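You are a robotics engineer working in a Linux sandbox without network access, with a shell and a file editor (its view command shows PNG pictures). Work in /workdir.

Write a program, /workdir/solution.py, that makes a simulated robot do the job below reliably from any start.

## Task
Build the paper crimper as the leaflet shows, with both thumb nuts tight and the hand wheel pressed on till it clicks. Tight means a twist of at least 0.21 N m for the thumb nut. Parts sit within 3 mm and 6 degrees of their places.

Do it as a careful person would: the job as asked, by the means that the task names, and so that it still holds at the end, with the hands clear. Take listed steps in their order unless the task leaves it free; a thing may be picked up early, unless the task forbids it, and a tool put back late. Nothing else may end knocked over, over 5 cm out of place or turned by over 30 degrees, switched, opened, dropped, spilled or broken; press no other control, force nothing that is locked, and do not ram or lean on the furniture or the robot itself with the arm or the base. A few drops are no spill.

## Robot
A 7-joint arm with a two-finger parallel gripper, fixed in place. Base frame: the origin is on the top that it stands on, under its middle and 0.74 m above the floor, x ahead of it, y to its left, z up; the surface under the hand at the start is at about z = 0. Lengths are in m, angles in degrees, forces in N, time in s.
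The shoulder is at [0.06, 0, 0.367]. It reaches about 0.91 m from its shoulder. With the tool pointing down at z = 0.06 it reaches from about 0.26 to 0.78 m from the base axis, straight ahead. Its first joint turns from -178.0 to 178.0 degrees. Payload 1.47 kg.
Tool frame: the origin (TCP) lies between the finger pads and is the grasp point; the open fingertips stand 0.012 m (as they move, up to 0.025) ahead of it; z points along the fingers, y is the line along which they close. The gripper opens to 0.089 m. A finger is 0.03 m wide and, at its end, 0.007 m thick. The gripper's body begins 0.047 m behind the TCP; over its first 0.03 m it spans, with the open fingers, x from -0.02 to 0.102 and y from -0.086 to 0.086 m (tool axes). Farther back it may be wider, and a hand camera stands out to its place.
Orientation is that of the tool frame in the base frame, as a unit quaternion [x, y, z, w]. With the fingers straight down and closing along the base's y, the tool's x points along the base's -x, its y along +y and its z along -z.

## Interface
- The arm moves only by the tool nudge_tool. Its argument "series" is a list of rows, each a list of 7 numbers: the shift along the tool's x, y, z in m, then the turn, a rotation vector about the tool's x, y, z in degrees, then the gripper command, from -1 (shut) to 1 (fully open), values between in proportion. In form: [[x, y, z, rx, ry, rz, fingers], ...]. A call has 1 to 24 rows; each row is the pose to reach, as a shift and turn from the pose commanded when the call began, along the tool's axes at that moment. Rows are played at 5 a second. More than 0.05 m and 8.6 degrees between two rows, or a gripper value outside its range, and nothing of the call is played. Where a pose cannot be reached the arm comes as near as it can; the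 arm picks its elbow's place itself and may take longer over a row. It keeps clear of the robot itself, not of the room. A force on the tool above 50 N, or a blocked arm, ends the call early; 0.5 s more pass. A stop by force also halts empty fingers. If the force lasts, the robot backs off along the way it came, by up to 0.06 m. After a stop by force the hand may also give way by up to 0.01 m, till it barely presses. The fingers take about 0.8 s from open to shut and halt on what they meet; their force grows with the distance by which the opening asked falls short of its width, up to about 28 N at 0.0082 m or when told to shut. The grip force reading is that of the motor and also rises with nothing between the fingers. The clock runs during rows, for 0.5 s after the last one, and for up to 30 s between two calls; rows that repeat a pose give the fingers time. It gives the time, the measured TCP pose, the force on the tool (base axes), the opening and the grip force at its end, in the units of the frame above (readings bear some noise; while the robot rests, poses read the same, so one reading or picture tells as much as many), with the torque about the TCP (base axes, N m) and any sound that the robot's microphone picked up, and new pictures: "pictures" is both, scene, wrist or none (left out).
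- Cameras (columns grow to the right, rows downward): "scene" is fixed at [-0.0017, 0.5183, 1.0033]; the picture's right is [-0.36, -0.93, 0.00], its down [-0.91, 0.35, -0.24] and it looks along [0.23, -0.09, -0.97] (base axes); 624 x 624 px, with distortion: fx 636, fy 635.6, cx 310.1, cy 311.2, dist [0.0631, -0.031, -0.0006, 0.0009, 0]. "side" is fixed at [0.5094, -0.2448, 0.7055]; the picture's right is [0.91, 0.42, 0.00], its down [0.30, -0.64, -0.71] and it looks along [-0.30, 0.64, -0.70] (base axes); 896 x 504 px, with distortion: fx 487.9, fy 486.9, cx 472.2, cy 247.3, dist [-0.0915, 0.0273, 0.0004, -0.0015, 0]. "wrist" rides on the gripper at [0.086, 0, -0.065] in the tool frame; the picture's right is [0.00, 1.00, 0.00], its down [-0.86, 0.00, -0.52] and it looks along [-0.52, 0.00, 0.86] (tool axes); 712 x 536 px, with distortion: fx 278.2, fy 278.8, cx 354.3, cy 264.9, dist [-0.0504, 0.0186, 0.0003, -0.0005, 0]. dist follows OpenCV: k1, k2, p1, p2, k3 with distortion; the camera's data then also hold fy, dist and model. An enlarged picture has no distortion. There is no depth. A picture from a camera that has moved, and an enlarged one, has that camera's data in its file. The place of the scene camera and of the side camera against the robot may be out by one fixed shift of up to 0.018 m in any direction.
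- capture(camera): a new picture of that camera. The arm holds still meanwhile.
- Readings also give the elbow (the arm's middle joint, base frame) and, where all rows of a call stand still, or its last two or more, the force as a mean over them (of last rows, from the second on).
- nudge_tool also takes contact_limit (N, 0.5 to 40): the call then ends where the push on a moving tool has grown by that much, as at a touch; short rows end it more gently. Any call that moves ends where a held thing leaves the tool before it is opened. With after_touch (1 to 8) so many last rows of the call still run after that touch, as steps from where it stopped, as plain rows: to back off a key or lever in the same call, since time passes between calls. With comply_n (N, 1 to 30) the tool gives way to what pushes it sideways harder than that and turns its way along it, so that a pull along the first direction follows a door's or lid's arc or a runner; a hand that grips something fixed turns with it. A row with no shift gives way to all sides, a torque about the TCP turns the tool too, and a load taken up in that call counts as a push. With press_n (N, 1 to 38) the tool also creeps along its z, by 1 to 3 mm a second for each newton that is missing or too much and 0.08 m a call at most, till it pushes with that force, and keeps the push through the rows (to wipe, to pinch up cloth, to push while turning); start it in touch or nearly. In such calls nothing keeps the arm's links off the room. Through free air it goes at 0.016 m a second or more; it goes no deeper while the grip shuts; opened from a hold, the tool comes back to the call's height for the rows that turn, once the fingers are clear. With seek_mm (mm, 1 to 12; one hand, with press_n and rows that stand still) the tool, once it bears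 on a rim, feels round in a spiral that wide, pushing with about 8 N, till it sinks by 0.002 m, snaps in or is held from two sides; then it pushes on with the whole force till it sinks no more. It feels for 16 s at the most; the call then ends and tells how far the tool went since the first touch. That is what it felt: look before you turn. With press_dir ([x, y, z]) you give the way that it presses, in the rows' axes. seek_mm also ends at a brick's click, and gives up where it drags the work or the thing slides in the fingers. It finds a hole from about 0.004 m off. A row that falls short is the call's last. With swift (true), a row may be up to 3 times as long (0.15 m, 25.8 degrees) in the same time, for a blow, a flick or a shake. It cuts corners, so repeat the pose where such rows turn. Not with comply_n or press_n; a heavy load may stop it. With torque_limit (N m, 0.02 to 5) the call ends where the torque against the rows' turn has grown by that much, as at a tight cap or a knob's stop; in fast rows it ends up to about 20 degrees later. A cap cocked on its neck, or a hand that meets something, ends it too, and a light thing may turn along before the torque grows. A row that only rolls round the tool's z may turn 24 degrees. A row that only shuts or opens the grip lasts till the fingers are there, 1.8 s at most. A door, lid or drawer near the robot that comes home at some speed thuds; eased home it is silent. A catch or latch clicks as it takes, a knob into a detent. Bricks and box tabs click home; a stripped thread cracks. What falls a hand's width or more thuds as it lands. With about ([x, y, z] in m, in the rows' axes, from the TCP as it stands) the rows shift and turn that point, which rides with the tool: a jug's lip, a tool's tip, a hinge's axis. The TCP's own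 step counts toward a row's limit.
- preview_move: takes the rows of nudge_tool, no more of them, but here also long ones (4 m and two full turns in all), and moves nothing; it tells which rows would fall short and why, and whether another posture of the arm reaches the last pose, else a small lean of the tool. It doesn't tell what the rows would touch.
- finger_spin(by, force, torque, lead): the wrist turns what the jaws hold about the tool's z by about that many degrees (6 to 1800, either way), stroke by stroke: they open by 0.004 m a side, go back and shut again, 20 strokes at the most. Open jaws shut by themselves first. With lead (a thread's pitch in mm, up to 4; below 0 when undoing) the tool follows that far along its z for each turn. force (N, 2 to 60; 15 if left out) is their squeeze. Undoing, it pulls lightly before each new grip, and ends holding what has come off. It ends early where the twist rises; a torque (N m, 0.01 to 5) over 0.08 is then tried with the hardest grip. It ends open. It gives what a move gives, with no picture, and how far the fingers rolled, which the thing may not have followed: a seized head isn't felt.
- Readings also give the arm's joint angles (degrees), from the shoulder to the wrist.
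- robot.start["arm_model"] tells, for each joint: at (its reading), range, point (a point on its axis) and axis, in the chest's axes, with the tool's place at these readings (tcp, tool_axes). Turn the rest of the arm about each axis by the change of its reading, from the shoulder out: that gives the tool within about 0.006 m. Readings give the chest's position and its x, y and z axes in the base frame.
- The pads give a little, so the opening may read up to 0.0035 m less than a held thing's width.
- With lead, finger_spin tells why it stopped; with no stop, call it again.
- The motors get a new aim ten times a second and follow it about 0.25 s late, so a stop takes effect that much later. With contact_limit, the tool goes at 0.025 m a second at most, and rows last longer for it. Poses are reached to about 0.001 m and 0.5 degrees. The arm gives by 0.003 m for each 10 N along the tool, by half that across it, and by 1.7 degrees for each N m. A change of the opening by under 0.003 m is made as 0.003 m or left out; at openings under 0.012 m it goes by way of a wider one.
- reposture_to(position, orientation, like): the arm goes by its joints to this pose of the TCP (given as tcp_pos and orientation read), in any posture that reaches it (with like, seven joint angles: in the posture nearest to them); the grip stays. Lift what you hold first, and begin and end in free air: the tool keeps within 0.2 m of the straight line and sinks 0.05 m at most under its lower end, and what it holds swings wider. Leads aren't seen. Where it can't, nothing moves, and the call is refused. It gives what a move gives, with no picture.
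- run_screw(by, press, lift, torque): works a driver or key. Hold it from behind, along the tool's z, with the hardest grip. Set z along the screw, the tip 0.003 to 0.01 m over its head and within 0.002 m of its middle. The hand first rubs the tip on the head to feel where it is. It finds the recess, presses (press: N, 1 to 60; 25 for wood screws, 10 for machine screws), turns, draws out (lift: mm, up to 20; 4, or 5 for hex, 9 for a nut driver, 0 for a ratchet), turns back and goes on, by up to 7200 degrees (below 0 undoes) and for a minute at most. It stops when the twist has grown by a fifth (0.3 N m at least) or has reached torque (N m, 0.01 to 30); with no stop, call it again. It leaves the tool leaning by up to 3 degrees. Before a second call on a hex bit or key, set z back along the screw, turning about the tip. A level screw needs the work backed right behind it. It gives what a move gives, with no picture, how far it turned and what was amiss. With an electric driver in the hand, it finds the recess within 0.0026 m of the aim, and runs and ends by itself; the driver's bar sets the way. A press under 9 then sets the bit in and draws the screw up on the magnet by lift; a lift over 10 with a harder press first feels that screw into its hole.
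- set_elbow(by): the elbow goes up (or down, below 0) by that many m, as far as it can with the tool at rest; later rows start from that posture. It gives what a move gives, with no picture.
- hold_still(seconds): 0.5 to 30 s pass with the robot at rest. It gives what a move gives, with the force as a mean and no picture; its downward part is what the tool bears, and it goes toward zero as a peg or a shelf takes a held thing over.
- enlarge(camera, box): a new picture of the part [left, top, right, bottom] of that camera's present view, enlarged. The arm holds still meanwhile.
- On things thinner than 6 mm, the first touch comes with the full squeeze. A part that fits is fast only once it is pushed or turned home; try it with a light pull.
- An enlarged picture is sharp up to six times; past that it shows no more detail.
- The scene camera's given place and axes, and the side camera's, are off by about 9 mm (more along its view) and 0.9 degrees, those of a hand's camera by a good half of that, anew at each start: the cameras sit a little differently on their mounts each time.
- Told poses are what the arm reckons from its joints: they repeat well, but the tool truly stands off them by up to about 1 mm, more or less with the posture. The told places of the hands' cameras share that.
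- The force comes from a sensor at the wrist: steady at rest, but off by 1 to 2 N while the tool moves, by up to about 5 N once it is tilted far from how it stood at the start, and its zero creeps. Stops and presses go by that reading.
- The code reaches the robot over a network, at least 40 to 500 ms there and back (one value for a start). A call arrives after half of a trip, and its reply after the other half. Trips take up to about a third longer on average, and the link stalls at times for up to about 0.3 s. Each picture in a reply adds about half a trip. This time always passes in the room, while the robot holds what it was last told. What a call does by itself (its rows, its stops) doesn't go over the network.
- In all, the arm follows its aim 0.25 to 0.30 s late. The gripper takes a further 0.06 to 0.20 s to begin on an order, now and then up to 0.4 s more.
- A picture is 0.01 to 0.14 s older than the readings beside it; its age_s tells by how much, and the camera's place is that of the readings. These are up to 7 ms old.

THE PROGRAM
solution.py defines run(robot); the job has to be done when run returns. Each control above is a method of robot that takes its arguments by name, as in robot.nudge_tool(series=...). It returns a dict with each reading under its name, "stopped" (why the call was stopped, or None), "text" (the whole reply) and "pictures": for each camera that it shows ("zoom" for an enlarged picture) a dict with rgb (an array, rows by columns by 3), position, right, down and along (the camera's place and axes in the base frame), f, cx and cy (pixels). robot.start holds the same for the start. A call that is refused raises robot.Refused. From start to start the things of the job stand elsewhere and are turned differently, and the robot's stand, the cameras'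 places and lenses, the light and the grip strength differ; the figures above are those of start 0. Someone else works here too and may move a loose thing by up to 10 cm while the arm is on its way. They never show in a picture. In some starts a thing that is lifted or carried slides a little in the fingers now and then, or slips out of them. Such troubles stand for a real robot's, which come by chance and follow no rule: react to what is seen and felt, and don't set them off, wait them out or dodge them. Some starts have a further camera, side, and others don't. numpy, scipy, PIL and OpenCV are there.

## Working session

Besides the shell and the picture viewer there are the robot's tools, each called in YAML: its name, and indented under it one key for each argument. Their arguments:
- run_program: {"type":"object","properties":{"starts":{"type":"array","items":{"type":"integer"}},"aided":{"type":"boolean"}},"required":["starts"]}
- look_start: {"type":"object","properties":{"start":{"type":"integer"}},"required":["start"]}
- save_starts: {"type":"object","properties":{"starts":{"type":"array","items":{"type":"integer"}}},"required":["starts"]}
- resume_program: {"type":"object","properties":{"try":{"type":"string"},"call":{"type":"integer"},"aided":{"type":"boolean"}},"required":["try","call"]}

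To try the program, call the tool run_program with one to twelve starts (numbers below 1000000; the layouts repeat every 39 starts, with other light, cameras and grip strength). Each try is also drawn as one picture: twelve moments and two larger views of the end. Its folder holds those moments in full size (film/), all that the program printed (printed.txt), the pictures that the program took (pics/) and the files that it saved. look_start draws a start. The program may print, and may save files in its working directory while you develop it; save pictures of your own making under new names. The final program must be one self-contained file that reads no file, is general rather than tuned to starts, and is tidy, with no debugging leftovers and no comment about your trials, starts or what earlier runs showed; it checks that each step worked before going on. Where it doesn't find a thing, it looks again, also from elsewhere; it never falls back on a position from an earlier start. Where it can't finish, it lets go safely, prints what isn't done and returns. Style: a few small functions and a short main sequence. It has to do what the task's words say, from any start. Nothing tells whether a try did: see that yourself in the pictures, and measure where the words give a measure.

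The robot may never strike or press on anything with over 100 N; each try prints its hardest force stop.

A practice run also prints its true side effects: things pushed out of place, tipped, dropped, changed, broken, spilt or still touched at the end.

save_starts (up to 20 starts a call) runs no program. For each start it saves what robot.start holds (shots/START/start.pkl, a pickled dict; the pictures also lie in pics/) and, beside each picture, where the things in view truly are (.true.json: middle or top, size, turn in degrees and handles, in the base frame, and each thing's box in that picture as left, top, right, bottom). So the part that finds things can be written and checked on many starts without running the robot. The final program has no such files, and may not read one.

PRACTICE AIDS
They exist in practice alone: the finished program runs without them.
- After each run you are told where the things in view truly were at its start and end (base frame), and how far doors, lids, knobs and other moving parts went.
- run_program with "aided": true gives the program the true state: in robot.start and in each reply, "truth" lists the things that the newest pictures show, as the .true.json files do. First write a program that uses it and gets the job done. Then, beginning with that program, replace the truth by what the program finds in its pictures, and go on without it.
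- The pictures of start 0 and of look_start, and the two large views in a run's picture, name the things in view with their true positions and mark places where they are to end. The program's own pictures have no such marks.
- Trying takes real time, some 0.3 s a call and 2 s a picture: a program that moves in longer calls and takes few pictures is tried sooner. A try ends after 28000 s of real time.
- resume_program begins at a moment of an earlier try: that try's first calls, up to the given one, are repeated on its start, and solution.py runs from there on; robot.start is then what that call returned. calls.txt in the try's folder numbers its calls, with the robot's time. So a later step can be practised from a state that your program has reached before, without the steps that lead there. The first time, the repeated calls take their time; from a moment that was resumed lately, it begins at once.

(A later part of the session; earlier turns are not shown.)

```bash
cd /workdir; cat src/30_vision.py src/35_search.py
```

```text
# ---------------------------------------------------------------- seeing

PAPER = np.array([1.03, 1, 0.94])  # the tint of the palest things on the bench
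SURE = 0.6  # the share of a part's edges that must be found where it is taken to be
LEVEL, ANYHOW = np.array([5, 5, 2, 0.5, 0.5, 6]), np.array([5, 5, 5, 8, 8, 8])  # how far off a sighting may be


def camera_pose(picture):
    T = pose(picture['position'])
    T[:3, :3] = Rotation.from_matrix(np.c_[picture['right'], picture['down'], picture['along']]).as_matrix()
    return T


class Camera:
    """The wrist camera: its lens, its white balance, its place on the tool as told, and as measured."""

    def __init__(self, picture, tool):
        self.f, self.centre = picture['f'], np.array([picture['cx'], picture['cy']])
        self.size = np.array(picture['rgb'].shape[1::-1])
        self.told = inv(tool) @ camera_pose(picture)
        self.mount = self.told.copy()
        colours = cv2.blur(picture['rgb'] + 4.0, (5, 5)).reshape(-1, 3)
        palest = colours.min(1) * (colours.max(1) < 250)
        white = colours[palest >= np.percentile(palest, 95)].mean(0)
        self.gains = PAPER * white[1] / white

    def box_round(self, tool, points):
        """The part of the picture, in the picture's own shape, that holds the points."""
        q = apply(inv(tool @ self.mount), points)
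        uv = (q[:, :2] / np.maximum(q[:, 2:], 0.02) * self.f + self.centre).clip(0, self.size)
        size = self.size * np.clip(np.max((np.ptp(uv, axis=0) + 24) / self.size), 1 / 6, 1)
        corner = ((uv.min(0) + uv.max(0) - size) / 2).clip(0, self.size - size)
        return [int(v) for v in (*corner, *(corner + size))]


class View:
    """An undistorted picture, where the tool stood when it was taken, and the earliest view from there."""

    def __init__(self, camera, picture, tcp, opening):
        self.camera, self.rgb = camera, np.uint8(np.minimum(picture['rgb'] * camera.gains + 0.5, 255))
        self.f, self.centre = picture['f'], np.array([picture['cx'], picture['cy']])
        self.size = np.array(self.rgb.shape[1::-1])
        self.tool = camera_pose(picture) @ inv(camera.told)
        self.tool[:3, 3] = tcp
        self.hand, self.earlier, self.noise = hand_shape(opening), None, 0
        spots = np.random.default_rng(0).uniform(0, self.size, (300, 2))
        self.noise = max(0, 6 * np.percentile(self.contrast(spots, np.tile(X[:2], (300, 1)), 4), 25) - 1.5)

    @property
    def eye(self):
        return self.tool @ self.camera.mount

    def pixels(self, points):
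        q = apply(inv(self.eye), points)
        return q[..., :2] / np.maximum(q[..., 2:], 1e-3) * self.f + self.centre

    def on_plane(self, pixel, height):
        """The point at that height that a pixel shows."""
        ray = self.eye[:3, :3] @ np.r_[(pixel - self.centre) / self.f, 1]
        return self.eye[:3, 3] + ray * (height - self.eye[2, 3]) / ray[2]

    def colours(self, grid):
        """The picture's colours at a grid of points."""
        return cv2.remap(self.rgb, np.float32(self.pixels(grid)), None, cv2.INTER_LINEAR, None, cv2.BORDER_REPLICATE)

    def shows(self, points, others=()):
        """Which points lie in the picture, hidden neither by the hand nor by the other things."""
        uv, eye = self.pixels(points), self.eye[:3, 3]
        seen = (uv > 4).all(1) & (uv < self.size - 4).all(1)
        nearer = points + unit(eye - points) * 0.8 * MM
        for shape, T in [(self.hand, self.tool)] + [(kind.shape, T) for kind, T in others]:
            seen[seen] = ~shape.blocks(apply(inv(T), eye), apply(inv(T), nearer[seen]))
        return seen

    def edges(self, kind, T, others=()):
        """The edge points of a part that show, thinned where they crowd: places, pixels and normals in the picture."""
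        points, dirs, _ = kind.shape.outline(apply(inv(T), self.eye[:3, 3]))
        points, dirs = apply(T, points), dirs @ T[:3, :3].T
        seen = self.shows(points, others)
        seen = np.flatnonzero(seen)[np.sort(np.unique(self.pixels(points[seen]) // 3 @ [1, 1j], return_index=True)[1])]
        points, uv = points[seen], self.pixels(points[seen])
        along = unit(self.pixels(points + dirs[seen] * 0.1 * MM) - uv)
        return points, uv, along[:, ::-1] * [-1, 1]

    def contrast(self, uv, normals, reach):
        """How sharply, over and above the noise, the colour changes along each normal, from -reach to reach."""
        steps = np.arange(-reach - 4, reach + 5)[None, :, None] * normals[:, None] + uv[:, None]
        strip, image = 0, shades(self)
        for aside in range(-3, 4):
            grid = (steps + aside * normals[:, None, ::-1] * [-1, 1]).astype(np.float32)
            strip = strip + cv2.remap(image, grid, None, cv2.INTER_LINEAR, borderMode=cv2.BORDER_REPLICATE)
        slope = gaussian_filter1d(strip / 7, 1.0, axis=1, order=1)[:, 4:-4]
        return np.maximum(np.linalg.norm(slope, axis=2) - self.noise, 0)


@functools.lru_cache(2)
def shades(view):
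    """A view's colours on a scale on which dark and light parts are about equally noisy."""
    return np.sqrt(view.rgb.astype(np.float32) + 4) * 16


def nearest_edges(contrast):
    """Per row, how far from the middle the likeliest edge lies, and whether there is one."""
    reach = contrast.shape[1] // 2
    before, here, after = contrast[:, :-2], contrast[:, 1:-1], contrast[:, 2:]
    offsets = np.arange(1 - reach, reach) + 0.5 * (before - after) / np.minimum(before - 2 * here + after, -1e-6)
    peaks = (here > before) & (here >= after) & (here > 1.5)
    merit = peaks * np.minimum(here, 8) * np.exp(-0.5 * (offsets / (0.6 * reach)) ** 2)
    best = np.arange(len(merit)), merit.argmax(1)
    return offsets[best], merit[best] > 0


def rarity(normals):
    """Weights, summing to 1, that let the few edges across a long part count as much as the many along it."""
    weights = dot(normals @ np.linalg.inv(normals.T @ normals + 0.06 * len(normals) * np.eye(2)), normals)
    return weights / weights.sum()


def edge_rows(views, kind, T, axes, others, reach):
    """For all edge points: how far they move (pixels for each mm or degree of the part),
    the contrast along their normals, and their weights."""
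    slopes, contrasts, weights = [np.zeros((0, 6))], [np.zeros((0, 2 * reach + 1))], [[]]
    for view in views:
        points, uv, normals = view.edges(kind, T, others)
        if len(points):
            q = apply(inv(view.eye), points)
            push = np.c_[normals, -dot(normals, q[:, :2]) / q[:, 2]] * view.f / q[:, 2:] @ view.eye[:3, :3].T @ axes
            lever = (points - apply(T, kind.middle)) @ axes
            slopes.append(np.c_[push * MM, np.radians(np.cross(lever, push))])
            contrasts.append(view.contrast(uv, normals, reach))
            weights.append(rarity(normals) * len(normals))
    return np.vstack(slopes), np.vstack(contrasts), np.concatenate(weights)


def shifted(kind, T, step, axes):
    """A pose after a step (mm, degrees) along and about the axes, through the part's middle."""
    pivot = pose(apply(T, kind.middle))
    pivot[:3, :3] = axes
    return pivot @ pose(step[:3] * MM, step[3:]) @ inv(pivot) @ T


def best_step(slopes, contrast, weights, spread):
    """The step, within about twice the spread, that lays the most edge points on edges."""
    reach, rng = contrast.shape[1] // 2, np.random.default_rng(0)
    pick = np.searchsorted(np.cumsum(weights), np.linspace(0, weights.sum(), 402)[1:-1])
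    merit = contrast[pick] / (contrast[pick] + 4)
    merit -= gaussian_filter1d(merit, 6, axis=1)
    steps = np.zeros((1, 6))
    for scale, blur in ((1, 2.5), (0.4, 2), (0.2, 1.2), (0.1, 0.7)):
        tried = steps[rng.integers(len(steps), size=2500)] + rng.normal(size=(2500, 6)) * spread * scale
        steps = np.vstack([steps, tried])
        columns = np.rint(steps @ slopes[pick].T + reach).astype(int).clip(0, 2 * reach)
        score = gaussian_filter1d(merit, blur, axis=1)[np.arange(len(pick)), columns].mean(1)
        steps = steps[np.argsort(0.001 * np.sum((steps / spread) ** 2, 1) - score)[:25]]
    return steps[0]


def fit(views, kind, T, spread, others=(), axes=np.eye(3)):
    """Refine a part's pose, known to the spread (mm, degrees), till its edges lie on those in the views.
    Gives the pose and the share of its edge points that were found."""
    spread, total, share = np.asarray(spread, float), np.zeros(6), 0.0
    for reach in (48, 8, 5, 4, 4):
        slopes, contrast, weights = edge_rows(views, kind, T, axes, others, reach)
        if len(slopes) < 20:
            return T, 0.0
        if reach > 8:
            step = best_step(slopes, contrast, weights, spread)
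        else:
            offsets, found = nearest_edges(contrast)
            step, scale = np.zeros(6), reach / 4
            for _ in range(8):
                weighted = slopes.T * found / (1 + ((offsets - slopes @ step) / scale) ** 2) ** 2 / (10 * scale ** 2)
                step = np.linalg.solve(weighted @ slopes + np.diag(spread ** -2),
                                       weighted @ offsets - total / spread ** 2)
            tolerance = np.clip(0.35 * np.linalg.norm(slopes[:, :3], axis=1), 1.5, 2.5)
            share = np.average(found & (np.abs(offsets - slopes @ step) < tolerance), weights=weights)
        T, total = shifted(kind, T, step, axes), total + step
    return T, share


def bared(view, kind, T, others):
    """The share that shows of the edges that a part in this pose would hide on other things."""
    points, uv, normals = map(np.vstack, zip(*(view.edges(*other, others) for other in others)))
    behind = ~view.shows(points, [(kind, T)])
    return nearest_edges(view.contrast(uv[behind], normals[behind], 3))[1].mean() if behind.sum() > 20 else 0


def calibrate(camera, sightings):
    """Set the camera's place on the tool so that the frame, as fitted in several views, stands in one place,
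    level on the bench. Gives that place and the worst disagreement."""
    seen = [(view.tool, inv(view.eye) @ T) for view, T in sightings]

    def solution(x):
        return camera.told @ pose(x[:3] * MM, x[3:6]), pose(x[6:9] * MM, x[9:]) @ pose(turn=Z * yaw)

    def misses(x):
        mount, frame = solution(x)
        gaps = [pose(-FRAME.middle) @ inv(frame) @ tool @ mount @ T @ pose(FRAME.middle) for tool, T in seen]
        return np.concatenate([np.r_[gap[:3, 3] / (0.3 * MM), turn_of(gap) / 0.1] for gap in gaps]
                              + [x[:3] / 10, x[3:6] / 0.6, x[8:9] / 1.5, x[9:11] / 0.1])

    first = sightings[0][1]
    yaw = yaw_of(first)
    best = least_squares(misses, np.r_[np.zeros(6), first[:2, 3] / MM, np.zeros(4)], loss='soft_l1')
    camera.mount, frame = solution(best.x)
    return frame, np.abs(best.fun).max()


def ramp(x, zero, one):
    return np.clip((x - zero) / (one - zero), 0, 1)


def likeness(rgb, colour):
    """How much each pixel looks like the colour, from 0 to 1."""
    hue, saturation, value = cv2.split(cv2.cvtColor(cv2.blur(rgb, (2, 2)).astype(np.float32) + 4, cv2.COLOR_RGB2HSV))
    grey, shade = ramp(saturation, 0.32, 0.2), np.log(value)
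    if colour in ('white', 'black', 'grey'):
        return grey * {'white': ramp(shade, 4.3, 5.5), 'black': ramp(shade, 5.0, 3.6), 'grey': 1}[colour]
    if colour == 'steel':
        return 0.5 * grey * ramp(cv2.blur(np.abs(shade - cv2.blur(shade, (7, 7))), (5, 5)), 0.01, 0.1)
    middle, width, least = {'teal': (190, 24, 0.12), 'pink': (347, 30, 0.2), 'brass': (46, 22, 0.42),
                            'green': (148, 32, 0.1)}[colour]
    return ramp(np.abs(wrap(hue - middle)), width, 0.6 * width) * ramp(saturation, least, least + 0.12)


def grain(rgb):
    """The direction of the edge through each pixel, as a complex number of twice its angle."""
    shade = np.sqrt(rgb.astype(np.float32) + 4) * 16
    slope = np.sum((np.gradient(shade, axis=1) + 1j * np.gradient(shade, axis=0)) ** 2, 2)
    return -slope / (np.abs(slope) + 16)


def lattice(columns, rows):
    return np.dstack([*np.mgrid[-rows:rows + 1, -columns:columns + 1][::-1] * CELL, np.zeros((2 * rows + 1, 2 * columns + 1))])


@functools.cache
def stencils(kind):
    """A part at rest as seen from above: the height of its edges and, for each yaw, their grain, its footprint
    and the grain of its flutes."""
    T = kind.stood(pose())
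    points, dirs, _ = kind.shape.outline(apply(inv(T), 5 * Z))
    level = np.abs(dirs @ T[2, :3]) < 0.5
    points, dirs = apply(T, points[level]), dirs[level] @ T[:3, :3].T
    radius, found = int((np.linalg.norm(points[:, :2], axis=1).max() + 10 * MM) / CELL), {}
    for yaw in range(0, 180, 10 if radius < 40 else 5):
        turn, edges = pose(turn=Z * yaw), np.zeros((2 * radius + 1,) * 2, complex)
        at = np.rint(apply(turn, points) / CELL).astype(int) + radius
        np.add.at(edges, (at[:, 1], at[:, 0]), (apply(turn, dirs) @ [1, 1j, 0]) ** 2 * rarity(dirs[:, :2]))
        beyond = (np.abs(apply(inv(turn), lattice(radius, radius))) - kind.body / 2).max(2)
        inside, around = beyond < 0, (beyond > 4 * MM) & (beyond < 10 * MM)
        flutes = inside / inside.sum() * np.exp(2j * np.radians(yaw))
        found[yaw] = np.float32([edges.real, edges.imag, inside / inside.sum() - around / around.sum()]
                                + [flutes.real, flutes.imag] * (kind is DRIVE))
    return np.median(points[:, 2]), found


def plan_view(view, height):
    """The view laid out on a level plane: its cells' places, their colours, and which of them are in the view."""
    grid = apply(pose(view.on_plane(view.size / 2, height), Z * yaw_of(view.eye)), lattice(230, 190))
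    uv = view.pixels(grid)
    return grid, view.colours(grid), ((uv > 0) & (uv < view.size)).all(2)


def changes(view, height):
    """The cells of a plan view where something solid has come or gone since the earliest view from there."""
    grid, plan, known = plan_view(view, height)
    now, then = (np.sqrt(cv2.blur(rgb, (2, 2)) + 4.0) for rgb in (plan, view.earlier.colours(grid)))
    changed = np.linalg.norm(now - then * np.median((now / then)[known]), axis=2) > 0.9
    return np.float32(cv2.morphologyEx(np.uint8(changed & known), cv2.MORPH_OPEN, np.ones((5, 5))))


def roomiest(view):
    """How much room there is on the bare cutting mat, and where."""
    grid, plan, known = plan_view(view, 2 * MM)
    room = cv2.distanceTransform(np.uint8(known & (cv2.blur(likeness(plan, 'green'), (5, 5)) > 0.4)), cv2.DIST_L2, 5)
    room = np.minimum(room * CELL, np.linalg.norm(grid, axis=2) - 0.27)
    return room.max(), grid.reshape(-1, 3)[room.argmax()]


@functools.lru_cache(24)
def candidates(view, kind, astray):
    """The places on the bench that look most like a part at rest, by edges and colour: score, pose, and whether
    it is new there. That counts only for a part that has gone astray."""
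    height, by_yaw = stencils(kind)
    grid, plan, known = plan_view(view, height)
    edges = grain(plan) * known
    flutes = edges * likeness(plan, 'grey')
    layers = np.float32([edges.real, edges.imag, likeness(plan, kind.colour), flutes.real, flutes.imag])
    scores = np.array([sum(cv2.filter2D(layer, -1, kernel) for layer, kernel in zip(layers, kernels)) * known
                       for kernels in by_yaw.values()])
    news = astray * cv2.blur(changes(view, height), (int(np.median(kind.body) / CELL),) * 2)
    best, found = scores.max(0) * (1 + 2 * news), []
    for _ in range(8):
        i, j = np.unravel_index(best.argmax(), best.shape)
        yaw = yaw_of(view.eye) + list(by_yaw)[scores[:, i, j].argmax()]
        found.append((best[i, j], kind.stood(pose(turn=Z * yaw), grid[i, j]), news[i, j] > 0.1))
        cv2.circle(best, (int(j), int(i)), int((kind.body.min() / 2 + 15 * MM) / CELL), 0, -1)
    return found


def slide(view, kind, T):
    """Turn and shift a part on the bench till its edges run most like those in the view. Gives score and pose."""
    field, best = grain(view.rgb), (0, T)
    shifts = np.mgrid[-20:21, -20:21].reshape(2, -1).T
    middle, step = apply(T, kind.middle), np.degrees(3.5 * MM / np.linalg.norm(kind.corners - kind.middle, axis=1).max())
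    for yaw in np.add.outer((0, 90), step * np.arange(-4, 5)).ravel():
        turned = shifted(kind, T, np.r_[0, 0, 0, Z * yaw], np.eye(3))
        _, uv, normals = view.edges(kind, turned)
        if len(uv) > 20:
            some = np.searchsorted(np.cumsum(rarity(normals)), np.linspace(0, 1, 202)[1:-1])
            at = (np.rint(uv[some]).astype(int) + shifts[:, None]).clip(0, view.size - 1)
            scores = -np.real(field[at[..., 1], at[..., 0]] @ (normals[some] @ [1, -1j]) ** 2) / len(some)
            if scores.max() > best[0]:
                shift = view.on_plane(view.pixels(middle) + shifts[scores.argmax()], middle[2]) - middle
                best = scores.max(), pose(shift) @ turned
    return best[0] * view.shows(apply(best[1], kind.corners)).mean(), best[1]


def mark_seen(view, kind, T):
    """Up to 1 if the part's marked end shows where this pose puts it, down to -1 if it is missing there."""
    points, uv, normals = view.edges(kind, T)
    marked = apply(inv(T), points)[:, 0] > kind.mark * MM
    if marked.sum() < 9:
        return 0
    return np.clip(np.median(view.contrast(uv[marked], normals[marked], 3).max(1)) / 4 - 1, -1, 1)


def identify(view, kind, T, spread, others):
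    """Fit a part that may lie some way off this pose, or end for end. Gives its pose and the share found."""
    shifts = (0, -14, 14) if kind in (DRIVE, TOP) else (0,)
    T, _ = max((fit([view], kind, T @ pose(X * x * MM), spread, others) for x in shifts), key=lambda seen: seen[1])
    if not kind.mark:
        return fit([view], kind, T, spread / 2, others)
    return max((fit([view], kind, T @ turn, spread / 2, others) for turn in turns_about(Z, 2)),
               key=lambda seen: seen[1] + 0.08 * mark_seen(view, kind, seen[0]))


@functools.cache
def rests(kind):
    """The turns in which a part may come to rest, 30 degrees apart, but for those that look the same."""
    found = []
    for turn in (pose(turn=Z * yaw) @ pose(turn=side) for yaw in (0, 30, 60)
                 for side in Rotation.create_group('O').as_rotvec(degrees=True)):
        if not any(np.allclose(turn[:, :3], (other @ same)[:, :3], atol=0.2) for other in found for same in kind.turns):
            found.append(turn)
    return found


def tumbled(views, kind, T, others):
    """Fit a part that may lie on any side about this pose. Gives its pose and the share found."""
    shifts, seen = 15 * MM * np.array([0 * X] + [X, Y, -X, -Y] * (kind is WHEEL)), [(T, 0)]
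    for pixel in views[0].pixels(apply(T, kind.middle) + shifts):
        for turn in (pose(turn=Z * yaw_of(T)) @ rest for rest in rests(kind)):
            seen.append((kind.stood(turn, views[0].on_plane(pixel, apply(kind.stood(turn), kind.middle)[2])), 0))
    for count in (len(seen), 8, 4, 2):
        seen = sorted((fit(views, kind, T, ANYHOW, others) for T, _ in seen[:count]), key=lambda seen: -seen[1])
    return identify(views[-1], kind, seen[0][0], LEVEL / 2, others) if kind is DRIVE else seen[0]
```

```bash
cd /workdir; cat src/40_arm.py src/45_plan.py src/50_bench.py
```

```text
# ---------------------------------------------------------------- moving

FULL_OPENING = 0.0887
CLEAR = 0.22  # a height of the TCP at which hand and load pass over everything on the bench
SHOULDER = np.array([0.06, 0, 0.367])


def facing_down(at, heading, pitch=0):
    """A tool pose with the fingers down and the camera towards the heading, raised by the pitch."""
    return pose(at, Z * heading) @ pose(turn=X * 180) @ pose(turn=Y * pitch)


def bearing(point):
    return np.degrees(np.arctan2(point[1], point[0] - SHOULDER[0]))


def stretch(T):
    """How far the wrist stands from the shoulder in a tool pose; 1 is the straight arm."""
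    wrist = apply(T, -0.247 * Z) - SHOULDER
    return np.linalg.norm(wrist - 0.076 * unit(wrist - dot(wrist, T[:3, 2]) * T[:3, 2])) / 0.649


def to_polar(T):
    """Radius, height, bearing, roll and lean of a tool pose. Mixing these keeps the wrist inside its range."""
    at, around = T[:3, 3], bearing(T[:3, 3])
    T = pose(turn=-Z * around) @ T
    lean = unit(np.cross(T[:3, 2], Z)) * (180 - tilt_of(T))
    return np.r_[np.linalg.norm((at - SHOULDER)[:2]), at[2], around, yaw_of(pose(turn=-lean) @ T), lean[:2]]


def from_polar(radius, height, around, roll, *lean):
    return pose(SHOULDER * X, Z * around) @ pose([radius, 0, height], [*lean, 0]) @ facing_down([0, 0, 0], roll)


def way_through(poses, step):
    """Poses, close enough for one row each, on the way through the given ones."""
    way = []
    for a, b in zip(map(to_polar, poses), map(to_polar, poses[1:])):
        d = b - a
        length = np.linalg.norm([d[0], d[1], np.radians(d[2]) * max(a[0], b[0])])
        count = int(max(length / step, (abs(d[2] + d[3]) + 0.5 * abs(d[2]) + np.linalg.norm(d[4:])) / 8)) + 1
        way += [from_polar(*(a + d * (i + 1) / count)) for i in range(count)]
    return way


def within_reach(tool):
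    """The tool pose, leant about the fingertips as far as the arm's length calls for."""
    tip = pose(apply(tool, 20 * MM * Z), Z * bearing(tool[:3, 3]))
    for lean in range(30):
        leant = tip @ pose(turn=-Y * lean) @ inv(tip) @ tool
        if stretch(leant) < 0.985:
            break
    return leant


def drawn_back(tool, by):
    return within_reach(within_reach(tool) @ pose(-by * Z))


def raised(tool, by):
    return within_reach(pose(Z * by) @ tool)


def overhead(T):
    """A pose near this one from which the arm can swing across the bench."""
    radius, height, around, roll, *_ = to_polar(T)
    return T if height > CLEAR else from_polar(np.clip(radius, 0.25, 0.66), CLEAR, around, roll, 0, 0)


class Mishap(Exception):
    """Something went wrong, and the step has to be begun anew."""


class Slip(Mishap):
    """The part has left the fingers."""


class Load:
    """A part in the fingers: its width there, its pose in the hand, and the pose that it was taken from."""

    def __init__(self, kind, width, held, source):
        self.kind, self.width, self.held, self.source = kind, width, held, source


class Arm:
    def __init__(self, robot):
        self.robot, self.now, self.asked = robot, robot.start, FULL_OPENING
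        self.load, self.heard = None, ''
        self.camera = Camera(robot.start['pictures']['wrist'], self.tool)

    @property
    def tool(self):
        T = pose(self.now['tcp_pos'])
        T[:3, :3] = Rotation.from_quat(self.now['orientation']).as_matrix()
        return T

    @property
    def opening(self):
        return self.now['opening']

    def call(self, control, **arguments):
        """Work a control, listen, and notice if the load is gone. Tells whether the arm did as it was asked."""
        try:
            self.now = getattr(self.robot, control)(**arguments)
        except self.robot.Refused:
            self.now = dict(self.now, stopped='refused')
            return False
        self.heard += str(self.now.get('heard', ''))
        if self.load and self.opening < self.load.width / 2:
            self.load = None
            raise Slip('it slipped out of the fingers')
        return not self.now['stopped'] and 'out of reach' not in self.now['text']

    def play(self, poses, **options):
        """Go through the poses. Tells whether nothing stopped the arm."""
        start, fingers = self.tool, float(np.clip(2 * self.asked / FULL_OPENING - 1, -1, 1))
        for i in range(0, len(poses), 24):
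            steps = [inv(start) @ T for T in poses[i:i + 24]]
            rows = [[*step[:3, 3].tolist(), *turn_of(step).tolist(), fingers] for step in steps]
            if not self.call('nudge_tool', series=rows, **options):
                return False
            start = start @ steps[-1]
        return True

    def move(self, goal, **options):
        """Go to the goal through free air, and come to rest."""
        if not self.play(way_through([self.tool, goal], 0.04) + [goal] * 2, **options) and self.now['stopped']:
            raise Mishap('the arm was stopped on its way')

    def travel(self, goal):
        """Go up, across with the elbow upright, and warily down to the goal."""
        above = overhead(goal)
        if self.tool[2, 3] < CLEAR - 0.01:
            self.move(overhead(self.tool))
        _, _, around, roll, *_ = to_polar(above)
        if not self.call('reposture_to', position=above[:3, 3].tolist(), like=[around, 10, 0, 120, 0, 55, -roll],
                         orientation=Rotation.from_matrix(above[:3, :3]).as_quat().tolist()):
            self.move(above)
        if goal is not above:
            self.move(goal, contact_limit=10)
        else:
            self.play([goal] * 2)

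    def feel(self, goal, limit, pace=2.5 * MM):
        """Creep to the goal, but stop at a push of the limit. Tells whether it got there."""
        return self.play(way_through([self.tool, goal], pace) + [goal], contact_limit=limit)

    def set_fingers(self, opening):
        self.asked, self.load = opening, None
        self.play([self.tool] * 4)

    def let_go(self):
        """Open the fingers a little, draw them up, and open them fully."""
        self.set_fingers(self.asked or self.opening + 9 * MM)
        self.move(raised(self.tool, max(0.04, 0.165 - self.tool[2, 3])))
        self.asked = FULL_OPENING
        self.move(raised(self.tool, 0.03))

    def enlarge(self, box):
        picture = self.robot.enlarge(camera='wrist', box=box)['pictures']['zoom']
        return View(self.camera, picture, self.now['tcp_pos'], self.opening)

    def view(self, points):
        """An enlarged wrist picture of the points."""
        return self.enlarge(self.camera.box_round(self.tool, points))


# ---------------------------------------------------------------- the leaflet

HALF_FINGER = 15.5  # mm


class Step:
    """A part, its place in the frame, from how far off it goes in, its width and how it may be held,
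    and how far short of its place it slides freely (mm). A grip is the fingertips' lowest point on the part,
    a heading, a pitch and a roll about the part's x."""

    def __init__(self, kind, place, entry, width, grips, free=0, end=1):
        self.kind, self.width, self.entry, self.free = kind, width * MM, np.array(entry) * MM, free * MM
        self.place = pose(turn=Z * 90 * (1 - end)) @ pose(np.array(place) * MM)
        self.grips = [self.grip(*grip) for grip in grips]

    def grip(self, tip, heading, pitch, roll=0):
        middle = (tip + Z * HALF_FINGER * abs(np.sin(np.radians(pitch)))) * MM
        return pose(turn=X * roll) @ facing_down(middle, heading, pitch) @ pose(-Z * fingertip(self.width))


def pair(*details):
    return [Step(*details, end=end) for end in (1, -1)]


STEPS = [
    *pair(SADDLE, (80, 0, 36), 72 * Z, 19, [((0, 8.5, 7), 90, 0)]),
    Step(DRIVE, (0, 0, 52), 61 * Z, 36, [((0, 0, -6.8), 180, 12)]),
    *pair(SPACER, (80, 0, 52), 56 * Z, 19, [((0, 0, 22), 90, 0)]),
    Step(TOP, (0, 0, 88.4), 25 * Z, 36, [((0, 0, -6.8), 180, 12)]),
    *pair(KEEPER, (80, 0, 88.4), 20 * Z, 19, [((0, 0, 9.5), 90, 0)]),
    *pair(TABLE, (0, 45, 64), 6 * Z, 8, [((46, 0, 7.5), side, pitch) for pitch in (12, 24, 0, -12) for side in (90, -90)]),
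    Step(BRIDGE, (0, 0, 108), 21 * Z, 14, [((0, 0, 10), heading, 0) for heading in (180, 0)]),
    *pair(NUT, (80, -20.2, 116), 13 * Z, 27, [((0, 0, 4.5), heading, 0) for heading in (90, 180, 270)], 8.3),
    Step(WHEEL, (106.9, 0, 52), 18.5 * X, 49.6, [((9.5, 0, -6), 0, -4, roll) for roll in (0, 22.5, -22.5)], 10),
]


# ---------------------------------------------------------------- the bench

def look_outs(offset):
    """Tool poses from which the camera sees the near and the far part of the bench, all the way round."""
    rings = [(0.34, 0), (0.44, -35)]
    return [from_polar(radius, 0.33, around + offset, 0, 0, lean) for i, around in enumerate(range(85, -56, -35))
            for radius, lean in rings[::(-1) ** i]]


def spread_of(kind):
    """How far off a sighting may be; a table may lean on the rim or the ribs of a tray."""
    return ANYHOW if kind is TABLE else LEVEL


def surroundings(T):
    """Points round a place, for a view that shows some of what is near it."""
    return T[:3, 3] + 0.05 * np.array([X, Y, -X, -Y])


class Bench:
    """What is known of the bench: the frame's pose, the steps done, the views from the look-outs,
    the kinds of part that may have gone astray, the spot on the mat where fallen ones are stood up,
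    and the tool poses in which a grasp has failed."""

    def __init__(self, arm):
        self.arm, self.frame, self.done, self.survey = arm, None, [], {}
        self.astray, self.spot, self.failed, self.chance = set(), None, [], np.random.default_rng(0)

    def parts(self, frame):
        return [(step.kind, frame @ step.place) for step in self.done]

    @property
    def crimper(self):
        return [] if self.frame is None else [(FRAME, self.frame)] + self.parts(self.frame)

    def look_round(self, look_out):
        self.arm.asked = 0 if self.arm.load else FULL_OPENING
        self.arm.travel(look_out)
        view, key = self.arm.enlarge([110, 0, 602, 325]), look_out.tobytes()
        view.earlier = self.survey[key][1].earlier if key in self.survey else view
        self.survey[key] = look_out, view
        return view

    def look_near(self, point):
        """Renew the view that shows a point best."""
        return self.look_round(min(self.survey.values(), key=lambda seen: np.linalg.norm(
            seen[1].pixels(point * [1, 1, 0]) - seen[1].size / 2))[0])

    def close_up(self, kind, T, roll):
        """A view of a part from close by, from the side that the roll gives."""
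        at = apply(T, kind.middle)
        self.arm.travel(drawn_back(facing_down(at, bearing(at) + roll, 5), 0.15))
        return self.arm.view(kind.box(T, 1.5))

    def sightings(self, view, kind, misses):
        """The candidates in a view that are no part of the crimper and have not twice proved to be something else."""
        found = candidates(view, kind, kind in self.astray)
        shown = view.shows(np.array([apply(T, kind.middle) for _, T, _ in found]), self.crimper * (kind is not FRAME))
        return [(score, T, new) for (score, T, new), free in zip(found, shown) if free and score > 0.5 * (kind is not FRAME)
                and sum(np.linalg.norm((T - miss)[:2, 3]) < 0.03 for miss in misses) < 2]

    def leads(self, view, kind, misses):
        """The three likeliest sightings in a view, slid onto the edges that it shows."""
        found = []
        for score, T, new in self.sightings(view, kind, misses)[:4]:
            match, slid = slide(view, kind, T)
            found.append((score + 2 * match, T if new and kind.size.max() < 0.07 else slid, new))
        return sorted(found, key=lambda lead: -lead[0])[:3]

    def examine(self, kind, T, new):
        """Enlarge a place where a part may be. Gives its pose there, or None."""
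        view, others = self.arm.view(kind.box(T, 1.2 + 0.4 * new)), self.parts(T) if kind is FRAME else self.crimper
        T, share = tumbled([view], kind, T, others) if new else identify(view, kind, T, spread_of(kind), others)
        plain = view.shows(apply(T, kind.corners), others).mean() > 0.5
        solid = likeness(view.colours(kind.box(T, 0.4)[None]), 'green').mean() < 0.5
        return T if share > SURE and (kind is FRAME or plain and solid) else None

    def inspect(self, kind, T):
        """Look from two sides how a part lies that may have fallen over."""
        views = [self.close_up(kind, T, side * self.chance.uniform(35, 65)) for side in (-1, 1)]
        T, share = tumbled(views, kind, T, self.crimper)
        if share < SURE:
            raise Mishap('it is not where it was seen')
        return T

    def find(self, kind):
        """Go to the most promising look-outs, and then to new ones, till a part of this kind is found."""
        def promise(seen):
            return max((score for score, *_ in self.sightings(seen[1], kind, misses)), default=0)

        misses = []
        for offset in [None] * bool(self.survey) + [0, 17]:
            for look_out in [] if offset is None else look_outs(offset):
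                self.look_round(look_out)
            left = list(self.survey.values())
            for _ in range(4):
                left.sort(key=promise)
                for _, sighted, new in self.leads(self.look_round(left.pop()[0]), kind, misses):
                    T = self.examine(kind, sighted, new)
                    if T is not None:
                        return self.inspect(kind, T) if new else T
                    misses.append(sighted)
            self.astray |= {kind} - {FRAME}
        raise Mishap('it is nowhere to be seen')

    def measure_frame(self):
        """Find the frame, and use it to measure where the camera sits on the hand."""
        T, sightings = self.find(FRAME), []
        for roll, pitch in ((-120, 15), (-40, -10), (40, 20), (120, 0)):
            self.arm.travel(facing_down(apply(T, 0.09 * Z), bearing(T[:3, 3]) + roll, pitch) @ pose(-0.15 * Z))
            view = self.arm.view(apply(T, FRAME.corners))
            seen, share = fit([view], FRAME, T, [10, 10, 10, 0.5, 0.5, 2])
            sightings += [(view, seen)] * int(share > SURE)
        if len(sightings) < 3:
            raise Mishap('it is not clear to see')
        frame, worst = calibrate(self.arm.camera, sightings)
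        print('calibration', worst)
        if worst > 12:
            self.arm.camera.mount = self.arm.camera.told
            raise Mishap('it has moved')
        self.frame = min((frame @ turn for turn in FRAME.turns), key=lambda T: np.cross(T[:3, 3], T[:3, 0])[2])

    def follow_frame(self, view, spread, also=()):
        """Correct the frame's pose by a view. Tells whether the frame was seen."""
        T, share = fit([view], FRAME, self.frame, [spread, spread, 0.2, 0.05, 0.05, spread / 2],
                       self.parts(self.frame) + list(also))
        if share > SURE - 0.1:
            self.frame = T
        return share > SURE - 0.1

    def sight_frame(self, step):
        """Look for the frame from above a part's place, then from beside it, then all over the bench."""
        load = self.arm.load
        for _ in range(3):
            for aside in (0, 0.12):
                tool = self.frame @ pose(step.entry + aside * Y) @ step.place @ inv(load.held if load else step.grips[0])
                self.arm.travel(overhead(tool))
                view = self.arm.view(apply(self.frame, FRAME.corners))
                if self.follow_frame(view, 4, [(load.kind, view.tool @ load.held)] if load else []):
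                    return
            T = self.find(FRAME)
            self.frame = max((T @ turn for turn in FRAME.turns), key=lambda T: T[:3, 0] @ self.frame[:3, 0])
        raise Mishap('the frame is not where it was seen')

    def off_place(self, step, view, shorts=(0,), spread=1.5):
        """A part's pose against its place as a view shows it, or None if it isn't about there."""
        kind, spread = step.kind, [spread] * 5 + [8 if step.kind is NUT else spread]
        self.follow_frame(view, 1.5, [(kind, self.frame @ step.place)])
        T, share = max((fit([view], kind, self.frame @ pose(short * step.entry) @ step.place, spread, self.crimper)
                        for short in shorts), key=lambda seen: seen[1])
        off = inv(self.frame @ step.place) @ T
        print('RESULT', kind.name, off[:3, 3] * 1000, turn_of(off), round(share, 2), bared(view, kind, T, self.crimper))
        return off if share > SURE and bared(view, kind, T, self.crimper) < 0.88 else None

    def sits(self, step):
        """Look from up to three sides whether a part sits in its place."""
        T = self.frame @ step.place
        view = self.arm.view(np.vstack([step.kind.box(T, 1.3), surroundings(T)]))
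        return seated(self.off_place(step, view)) or any(
            seated(self.off_place(step, self.close_up(step.kind, T, roll))) for roll in (-100, 100))


def seated(off):
    return off is not None and np.linalg.norm(off[:3, 3]) < 2.3 * MM and tilt_of(off) < 4.5
```

```bash
cd /workdir; cat src/55_job.py; cat dev.py
```

```text
# ---------------------------------------------------------------- picking

HAND_ROOM = [Prism(rect(-26, 26, -80, 80), -120, -42), Prism(rect(20, 106, -22, 22), -100, -44),
             Prism(rect(-72, -20, -45, 45), -150, -84), Prism(rect(-20, 20, -55, 55), -42, -8)]


def strain(tool):
    """How badly a tool pose suits the arm."""
    roll, reach = abs(to_polar(tool)[3]), stretch(tool)
    return 100 * (roll > 160) + roll / 100 + 200 * max(0, 0.35 - reach) + 300 * max(0, reach - 0.96) + 5 * reach


def clashes(bench, tool):
    points = apply(inv(tool), np.vstack([apply(T, kind.shape.points) for kind, T in bench.crimper]))
    return any(prism.holds(points).any() for prism in HAND_ROOM)


def hindrance(bench, tool):
    """How often a grasp has failed with the fingers about here, plus how often with the camera about here."""
    def near(point, other_point, other, within):
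        return int(np.linalg.norm(apply(tool, point) - apply(other, other_point)) < within)

    finger, camera = 20 * MM * Y, bench.arm.camera.told[:3, 3]
    return sum(near(finger, finger, other, 12 * MM) + near(finger, -finger, other, 12 * MM)
               + near(camera, camera, other, 30 * MM) for other in bench.failed)


def awkwardness(bench, tool):
    return strain(tool) + 100 * clashes(bench, within_reach(tool)) + 30 * hindrance(bench, tool)


def choose_grip(bench, step, poses):
    """Of a part's poses that look alike and of its grips, those that suit the arm and the surroundings best."""
    def cost(option):
        rank, T, grip = option
        return (awkwardness(bench, T @ grip) + strain(bench.frame @ step.place @ grip)
                + 0.5 * rank + 12 * abs((T @ grip)[2, 1]))

    level = [T for T in poses if tilt_of(T) < 37]
    return min(((rank, T, grip) for T in level for rank, grip in enumerate(step.grips)), key=cost)[1:]


def shallower(arm, kind, T, grip, width):
    """The fingers have met something. Lift them off it, and give the grip from there if it still holds the part."""
    arm.move(raised(arm.tool, 2 * MM))
    points = apply(inv(arm.tool) @ T, kind.shape.points)
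    between = points[(np.abs(points[:, 0]) < HALF_FINGER * MM) & (points[:, 2] < fingertip(width) - 4.5 * MM)]
    if not len(between) or np.ptp(between[:, 1]) < width - 1 * MM:
        raise Mishap('the fingers met something')
    return grip @ pose(Z * (inv(T @ grip) @ arm.tool)[2, 3])


def grasp(bench, kind, T, grip, width):
    """Come down on a part, looking before and after, and shut the fingers on it.
    If it does not show from down there, it may be gone or only hidden, so look again from above."""
    arm, spread = bench.arm, spread_of(kind) / 2
    arm.asked = width + (5 if hindrance(bench, T @ grip) else 10) * MM
    bench.failed.append(T @ grip)
    arm.travel(drawn_back(T @ grip, 0.07))
    for again in (False, True):
        if again:
            arm.move(drawn_back(T @ grip, 0.07))
        views = [arm.view(kind.box(T, 1.3))]
        seen, share = identify(views[0], kind, T, spread, bench.crimper)
        if share < SURE or seen[:3, 0] @ T[:3, 0] < 0.8:
            raise Mishap('it is not where it was seen')
        T = seen
        arm.move(drawn_back(T @ grip, 0.065))
        if not arm.feel(within_reach(T @ grip), 5, 4 * MM):
            grip = shallower(arm, kind, T, grip, width)
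        views.append(arm.view(kind.box(T, 1.3)))
        seen, share = fit(views[1:], kind, T, spread, bench.crimper)
        if share > SURE - 0.1:
            T, _ = fit(views, kind, seen, spread / 2, bench.crimper)
            break
    arm.set_fingers(0)
    if abs(arm.opening - width) > 3.5 * MM:
        raise Mishap('the fingers did not close on it')
    off = inv(arm.tool) @ T @ grip
    arm.load = Load(kind, width, pose(off[:3, 3] * [1, 0, 1], turn_of(off) * Y) @ inv(grip), T)
    bench.failed.pop()


def set_down(bench, T):
    """Stand the load on the bench in this pose, let go, and look at it."""
    arm = bench.arm
    goal = within_reach(T @ inv(arm.load.held))
    arm.travel(raised(goal, 0.04))
    arm.feel(raised(goal, 4 * MM), 4)
    arm.feel(raised(goal, -3 * MM), 3, 1 * MM)
    arm.let_go()
    bench.look_near(T[:3, 3])


def tipping_grip(kind, T, heading, pitches):
    """A grip from this heading that goes as deep as it can while the fingertips stay off the bench at
    both pitches, and the width of the part in it."""
    tool = facing_down(apply(T, kind.middle), heading, pitches[0])
    points = apply(inv(tool) @ T, kind.shape.points)
    ups = np.array([[np.sin(p), 0, -np.cos(p)] for p in np.radians(pitches)])
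    floors = (points @ ups.T).min(0) + 2.5 * MM

    def depth(x):
        corners = x + HALF_FINGER * MM * np.array([[-1], [1]])
        return min(12 * MM, np.min((floors - corners * ups[:, 0]) / ups[:, 2]))

    x = max(np.arange(-9, 10) * MM, key=lambda x: depth(x) - 0.2 * abs(x))
    width = np.ptp(points[:, 1])
    return inv(T) @ tool @ pose([x, 0, depth(x) - fingertip(width)]), width


def tipped(T, heading, angle):
    """A part's turn after the hand, holding it from this heading, has pitched by the angle."""
    return pose(turn=facing_down(0 * Z, heading)[:3, 1] * angle) @ pose(turn=turn_of(T))


def headings_across(kind, T, axes):
    """The headings from which the fingers can close along one of these axes of a part."""
    spans = [(T @ turn)[:3, axis] for turn in kind.turns for axis in axes if kind.size[axis] < 0.07]
    return [np.degrees(np.arctan2(y, x)) + side for x, y, z in spans if abs(z) < 0.3 for side in (90, -90)]


def rearrange(bench, kind, T):
    """Bring a part that is hemmed in or has fallen over to a free spot on the mat.
    If it lies there already, give it a quarter turn towards upright."""
    def cost(heading):
        return awkwardness(bench, T @ tipping_grip(kind, T, heading, pitches)[0])

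    righting = [heading for heading in headings_across(kind, T, (0, 1))
                if kind.uprightness(tipped(T, heading, 90)) > kind.uprightness(T) + 0.5]
    pitches, headings = (-20, 60), righting
    there = bench.spot is not None and np.linalg.norm((T[:3, 3] - bench.spot)[:2]) < 0.05
    if not there or min(map(cost, righting), default=np.inf) > 100:
        look_out, _ = max(bench.survey.values(), key=lambda seen: roomiest(seen[1])[0])
        bench.spot = roomiest(bench.look_round(look_out))[1]
        pitches, headings = (0, 0), headings_across(kind, T, (0, 1, 2))
    if not headings:
        raise Mishap('it lies so that it cannot be taken')
    heading = min(headings, key=cost)
    grasp(bench, kind, T, *tipping_grip(kind, T, heading, pitches))
    bench.arm.move(raised(bench.arm.tool, 0.06))
    heading = min(righting, key=lambda other: abs(wrap(other - heading)), default=heading)
    inwards = bearing(bench.spot) + 125 * np.sign(wrap(bearing(bench.frame[:3, 3]) - bearing(bench.spot)))
    set_down(bench, kind.stood(pose(turn=Z * (inwards - heading)) @ tipped(T, heading, np.ptp(pitches)), bench.spot))


def fetch(bench, step):
    """Find a part, get it standing free if it does not, and lift it."""
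    kind = step.kind
    for _ in range(6):
        T = bench.find(kind)
        if kind.uprightness(T) > 0.85:
            T, grip = choose_grip(bench, step, [T @ turn for turn in kind.turns])
            if hindrance(bench, T @ grip) < 3:
                grasp(bench, kind, T, grip, step.width)
                return bench.arm.move(raised(bench.arm.tool, 0.06))
        rearrange(bench, kind, T)
    raise Mishap('it would not stand up')


# ---------------------------------------------------------------- fitting

NUDGES = MM * np.array([(0, 0), (0, -0.7), (0, 0.7), (0, -1.4), (-0.8, 0), (0.8, 0), (0, 1.4), (0, -0.3),
                        *ring(1.1, sides=4, start=45), (-1.5, 0), (1.5, 0), (0, 0.3), (0, -1)])


def follow_load(bench, view):
    """Correct the load's pose in the hand by a view; it may have slid since it was last seen."""
    load = bench.arm.load
    near, far = (fit([view], load.kind, view.tool @ load.held, [slid, 0.3, slid, 0.5, 2 * slid, 0.5],
                     bench.crimper, view.tool[:3, :3]) for slid in (1.5, 5))
    T, share = far if far[1] > near[1] + 0.08 else near
    if share > SURE - 0.15:
        load.held = inv(view.tool) @ T


def tool_at(bench, step, short, nudge=(0, 0)):
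    """The tool pose that holds the load so far short of its place, and nudged across its way."""
    way = unit(step.entry)
    shift = short * way + nudge[0] * np.cross(Y, way) + nudge[1] * Y
    return bench.frame @ pose(shift) @ step.place @ inv(bench.arm.load.held)


def short_of(bench, step, held):
    """How far a part so held stands from its place, along its way in."""
    return dot(apply(inv(bench.frame), (bench.arm.tool @ held)[:3, 3]) - step.place[:3, 3], unit(step.entry))


def backed_out(bench, step, by):
    return pose(bench.frame[:3, :3] @ unit(step.entry) * by) @ bench.arm.tool


def carry(bench, step):
    """Take the load to above its place."""
    arm = bench.arm
    bench.sight_frame(step)
    follow_load(bench, arm.view(step.kind.box(arm.tool @ arm.load.held, 1.5)))
    arm.move(overhead(tool_at(bench, step, np.linalg.norm(step.entry) + 12 * MM)))


def aim(bench, step):
    """Hold the load before its place and look at both."""
    arm = bench.arm
    arm.move(tool_at(bench, step, np.linalg.norm(step.entry) + 12 * MM))
    T = arm.tool @ arm.load.held
    view = arm.view(np.vstack([step.kind.box(T, 1.2), surroundings(T)]))
    follow_load(bench, view)
    bench.follow_frame(view, 1, [(step.kind, view.tool @ arm.load.held)])


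def put_in(bench, step):
    """Feel the load into its place, a little to one side each time that it catches."""
    arm = bench.arm
    for i, nudge in enumerate(NUDGES):
        if i % 4 == 0:
            aim(bench, step)
            short = np.linalg.norm(step.entry) + 1 * MM
        arm.move(tool_at(bench, step, short + 2 * MM, nudge))
        DEV['err']('entry', bench, step, arm.load.held)
        for left, pace in ((4 * MM, 2.5 * MM), (-0.7 * MM, 1 * MM)):
            if short > step.free + left and not arm.feel(tool_at(bench, step, step.free + left, nudge), 7, pace):
                break
        short = short_of(bench, step, arm.load.held)
        DEV['err']('end', bench, step, arm.load.held)
        if short < step.free + 1.8 * MM:
            return
        arm.move(backed_out(bench, step, 2 * MM))
    aim(bench, step)
    raise Mishap('it would not go in')


def tighten(bench, step):
    """Spin a nut down its stud till it is tight."""
    arm, held = bench.arm, bench.arm.load.held
    arm.load = None
    for _ in range(6):
        arm.call('finger_spin', by=1800, force=20, torque=0.3, lead=1.25)
        DEV['err']('spin', bench, step, held)
        if 'twist' in (arm.now['stopped'] or '') and short_of(bench, step, held) < 2.5 * MM:
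            return
    raise Mishap('it would not come tight')


def press_on(bench, step):
    """Push the wheel along its shaft till it clicks. If no click is heard, try it with a light pull."""
    arm = bench.arm
    for beyond in np.array([0, 1.5, 3, 4.5]) * MM:
        arm.feel(backed_out(bench, step, -short_of(bench, step, arm.load.held) - beyond), 18, 1 * MM)
        DEV['err']('press', bench, step, arm.load.held)
        if 'snap' in arm.heard or 'click' in arm.heard:
            return arm.move(backed_out(bench, step, beyond))
    if arm.feel(backed_out(bench, step, 10 * MM), 4, 1 * MM):
        aim(bench, step)
        raise Mishap('it would not click on')


def do(bench, step, again):
    """Carry out one step of the leaflet and see that it worked. At a second go the part may be in or near its place."""
    arm, kind, off = bench.arm, step.kind, None
    if again:
        bench.sight_frame(step)
        view = bench.close_up(kind, bench.frame @ step.place, bench.chance.choice((-100, 100)))
        off = bench.off_place(step, view, (0, 0.5, 1), 3)
    if off is None:
        fetch(bench, step)
        carry(bench, step)
    elif seated(off) and kind not in (NUT, WHEEL):
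        return
    else:
        grasp(bench, kind, *choose_grip(bench, step, [bench.frame @ step.place @ off]), step.width)
    arm.heard = ''
    if off is None or short_of(bench, step, arm.load.held) > step.free + 1.8 * MM:
        put_in(bench, step)
    if kind is NUT:
        tighten(bench, step)
    if kind is WHEEL:
        press_on(bench, step)
    arm.let_go()
    if not bench.sits(step):
        raise Mishap('it does not sit in its place')


def free_hand(bench):
    """Put back what is held, and get the fingers clear."""
    if bench.arm.load:
        set_down(bench, bench.arm.load.source)
    else:
        bench.arm.let_go()


def persist(bench, kind, action):
    """Try an action; after a mishap free the hand, look where the part may have fallen, and try again."""
    trouble = None
    for _ in range(10):
        try:
            if trouble:
                bench.astray |= {kind} - {FRAME}
                free_hand(bench)
            if isinstance(trouble, Slip):
                bench.look_near(bench.arm.tool[:3, 3])
            return action(again=trouble is not None)
        except Mishap as mishap:
            trouble = mishap
            print('MISHAP', mishap)
    raise Mishap(f'with the {kind.name}, {trouble}')


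def run(robot):
    bench = Bench(Arm(robot))
    try:
        persist(bench, FRAME, lambda again: bench.measure_frame())
        for step in STEPS:
            DEV['state'](bench, step)
            persist(bench, step.kind, functools.partial(do, bench, step))
            bench.done.append(step)
    except Mishap as mishap:
        DEV['say'](f'Stopped: {mishap}. Not fitted: {", ".join(step.kind.name for step in STEPS[len(bench.done):])}.')
        with contextlib.suppress(Mishap):
            free_hand(bench)
    with contextlib.suppress(Mishap):
        bench.arm.travel(look_outs(0)[0])


# ================================================================ dev only
import pickle, time as _time, os, builtins, traceback
from PIL import Image
np.set_printoptions(precision=2, suppress=True, linewidth=200)
def print(*a):
    with open('dev.txt','a') as fh: builtins.print(*a,file=fh)
class Logged:
    def __init__(s,robot):
        s._r=robot; s.start=robot.start; s.Refused=robot.Refused; s.n=0; s.truth={}
        s.write(robot.start,'start',{})
    def write(s,r,name,kw):
        e={k:v for k,v in r.items() if k!='pictures'}
        e['call']=name; e['n']=s.n; e['args']=kw
        e['pictures']={c:{k:(v if k!='rgb' else cv2.imencode('.jpg',v,[1,96])[1]) for k,v in p.items()} for c,p in (r.get('pictures') or {}).items()}
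        with open('log.pkl','ab') as fh: pickle.dump(e,fh)
    def __getattr__(s,name):
        f=getattr(s._r,name)
        def call(**kw):
            r=f(**kw); s.n+=1; DEV['n']=s.n
            s.write(r,name,kw)
            st=r.get('stopped')
            if name=='reposture_to' and r['clock']-DEV.get('t',0)>9: print(f'   [{s.n}] repost t={r["clock"]-DEV.get("t",0):.1f}',np.round(r['joint angles']),np.round(np.array(r['tcp_pos'])-kw['position'],4)*1000)
            DEV['t']=r.get('clock',DEV.get('t',0))
            if st: print(f'   [{s.n}] {name} STOP',st[:24] if 'as much as was asked' in st else st[:200],r.get('contact_force'),r.get('ft_torque'))
            for l in r.get('text','').split('\n'):
                if 'sound' in l or 'heard' in l or 'click' in l or 'thud' in l or 'out of reach' in l: print(f'   [{s.n}] NOTE',l)
            return r
        return call
DEV={'n':0,'k':0}
def _err(tag,job,step,held):
    e=inv(job.frame@step.place)@job.arm.tool@held; print(f"   [{DEV['n']}] {tag}",e[:3,3]*1000,turn_of(e),job.arm.now['contact_force'],job.arm.opening)
DEV['err']=_err
DEV['say']=lambda t:(builtins.print(t),print(t))
def _state(bench,step):
    print(f"== STEP {len(bench.done)} {step.kind.name} after call {DEV['n']} t={bench.arm.now['clock']}")
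    pickle.dump((bench.arm.camera.mount,bench.frame,len(bench.done)),open(f"state{len(bench.done)}.pkl",'wb'))
DEV['state']=_state
_fit=fit
def fit(views,kind,T,spread,others=(),axes=np.eye(3)):
    T2,share=_fit(views,kind,T,spread,others,axes)
    DEV['k']+=1
    d=np.r_[(apply(T2,kind.middle)-apply(T,kind.middle))@axes*1000,turn_of(T2@inv(T))@axes]
    print(f"   [{DEV['n']}] f {kind.name.split()[1]} {share:.2f} by {d.round(1)} at {(T2[:3,3]*1000).round(1)} {yaw_of(T2):.1f}")
    if DEV.get('last')==(DEV['n'],kind): DEV['k']-=1
    DEV['last']=(DEV['n'],kind)
    v=views[-1]; im=v.rgb.copy()
    _,uv,n=v.edges(kind,T2,others)
    if len(uv):
        off,found=nearest_edges(v.contrast(uv,n,4))
        for a,o,g in zip(uv,off,found): cv2.circle(im,tuple((a*16).astype(int)),14,(255,255,0) if g and abs(o)<1.5 else (255,0,0),-1,cv2.LINE_AA,4)
    Image.fromarray(im).save(f"fit{DEV['n']:03d}{kind.name.split()[1]}.jpg",quality=80)
    return T2,share
_run=run
def run(robot):
    t0=_time.time()
    try: _run(Logged(robot))
    except Exception: print(traceback.format_exc()); builtins.print(traceback.format_exc()[-300:])
    print('real',_time.time()-t0)
```

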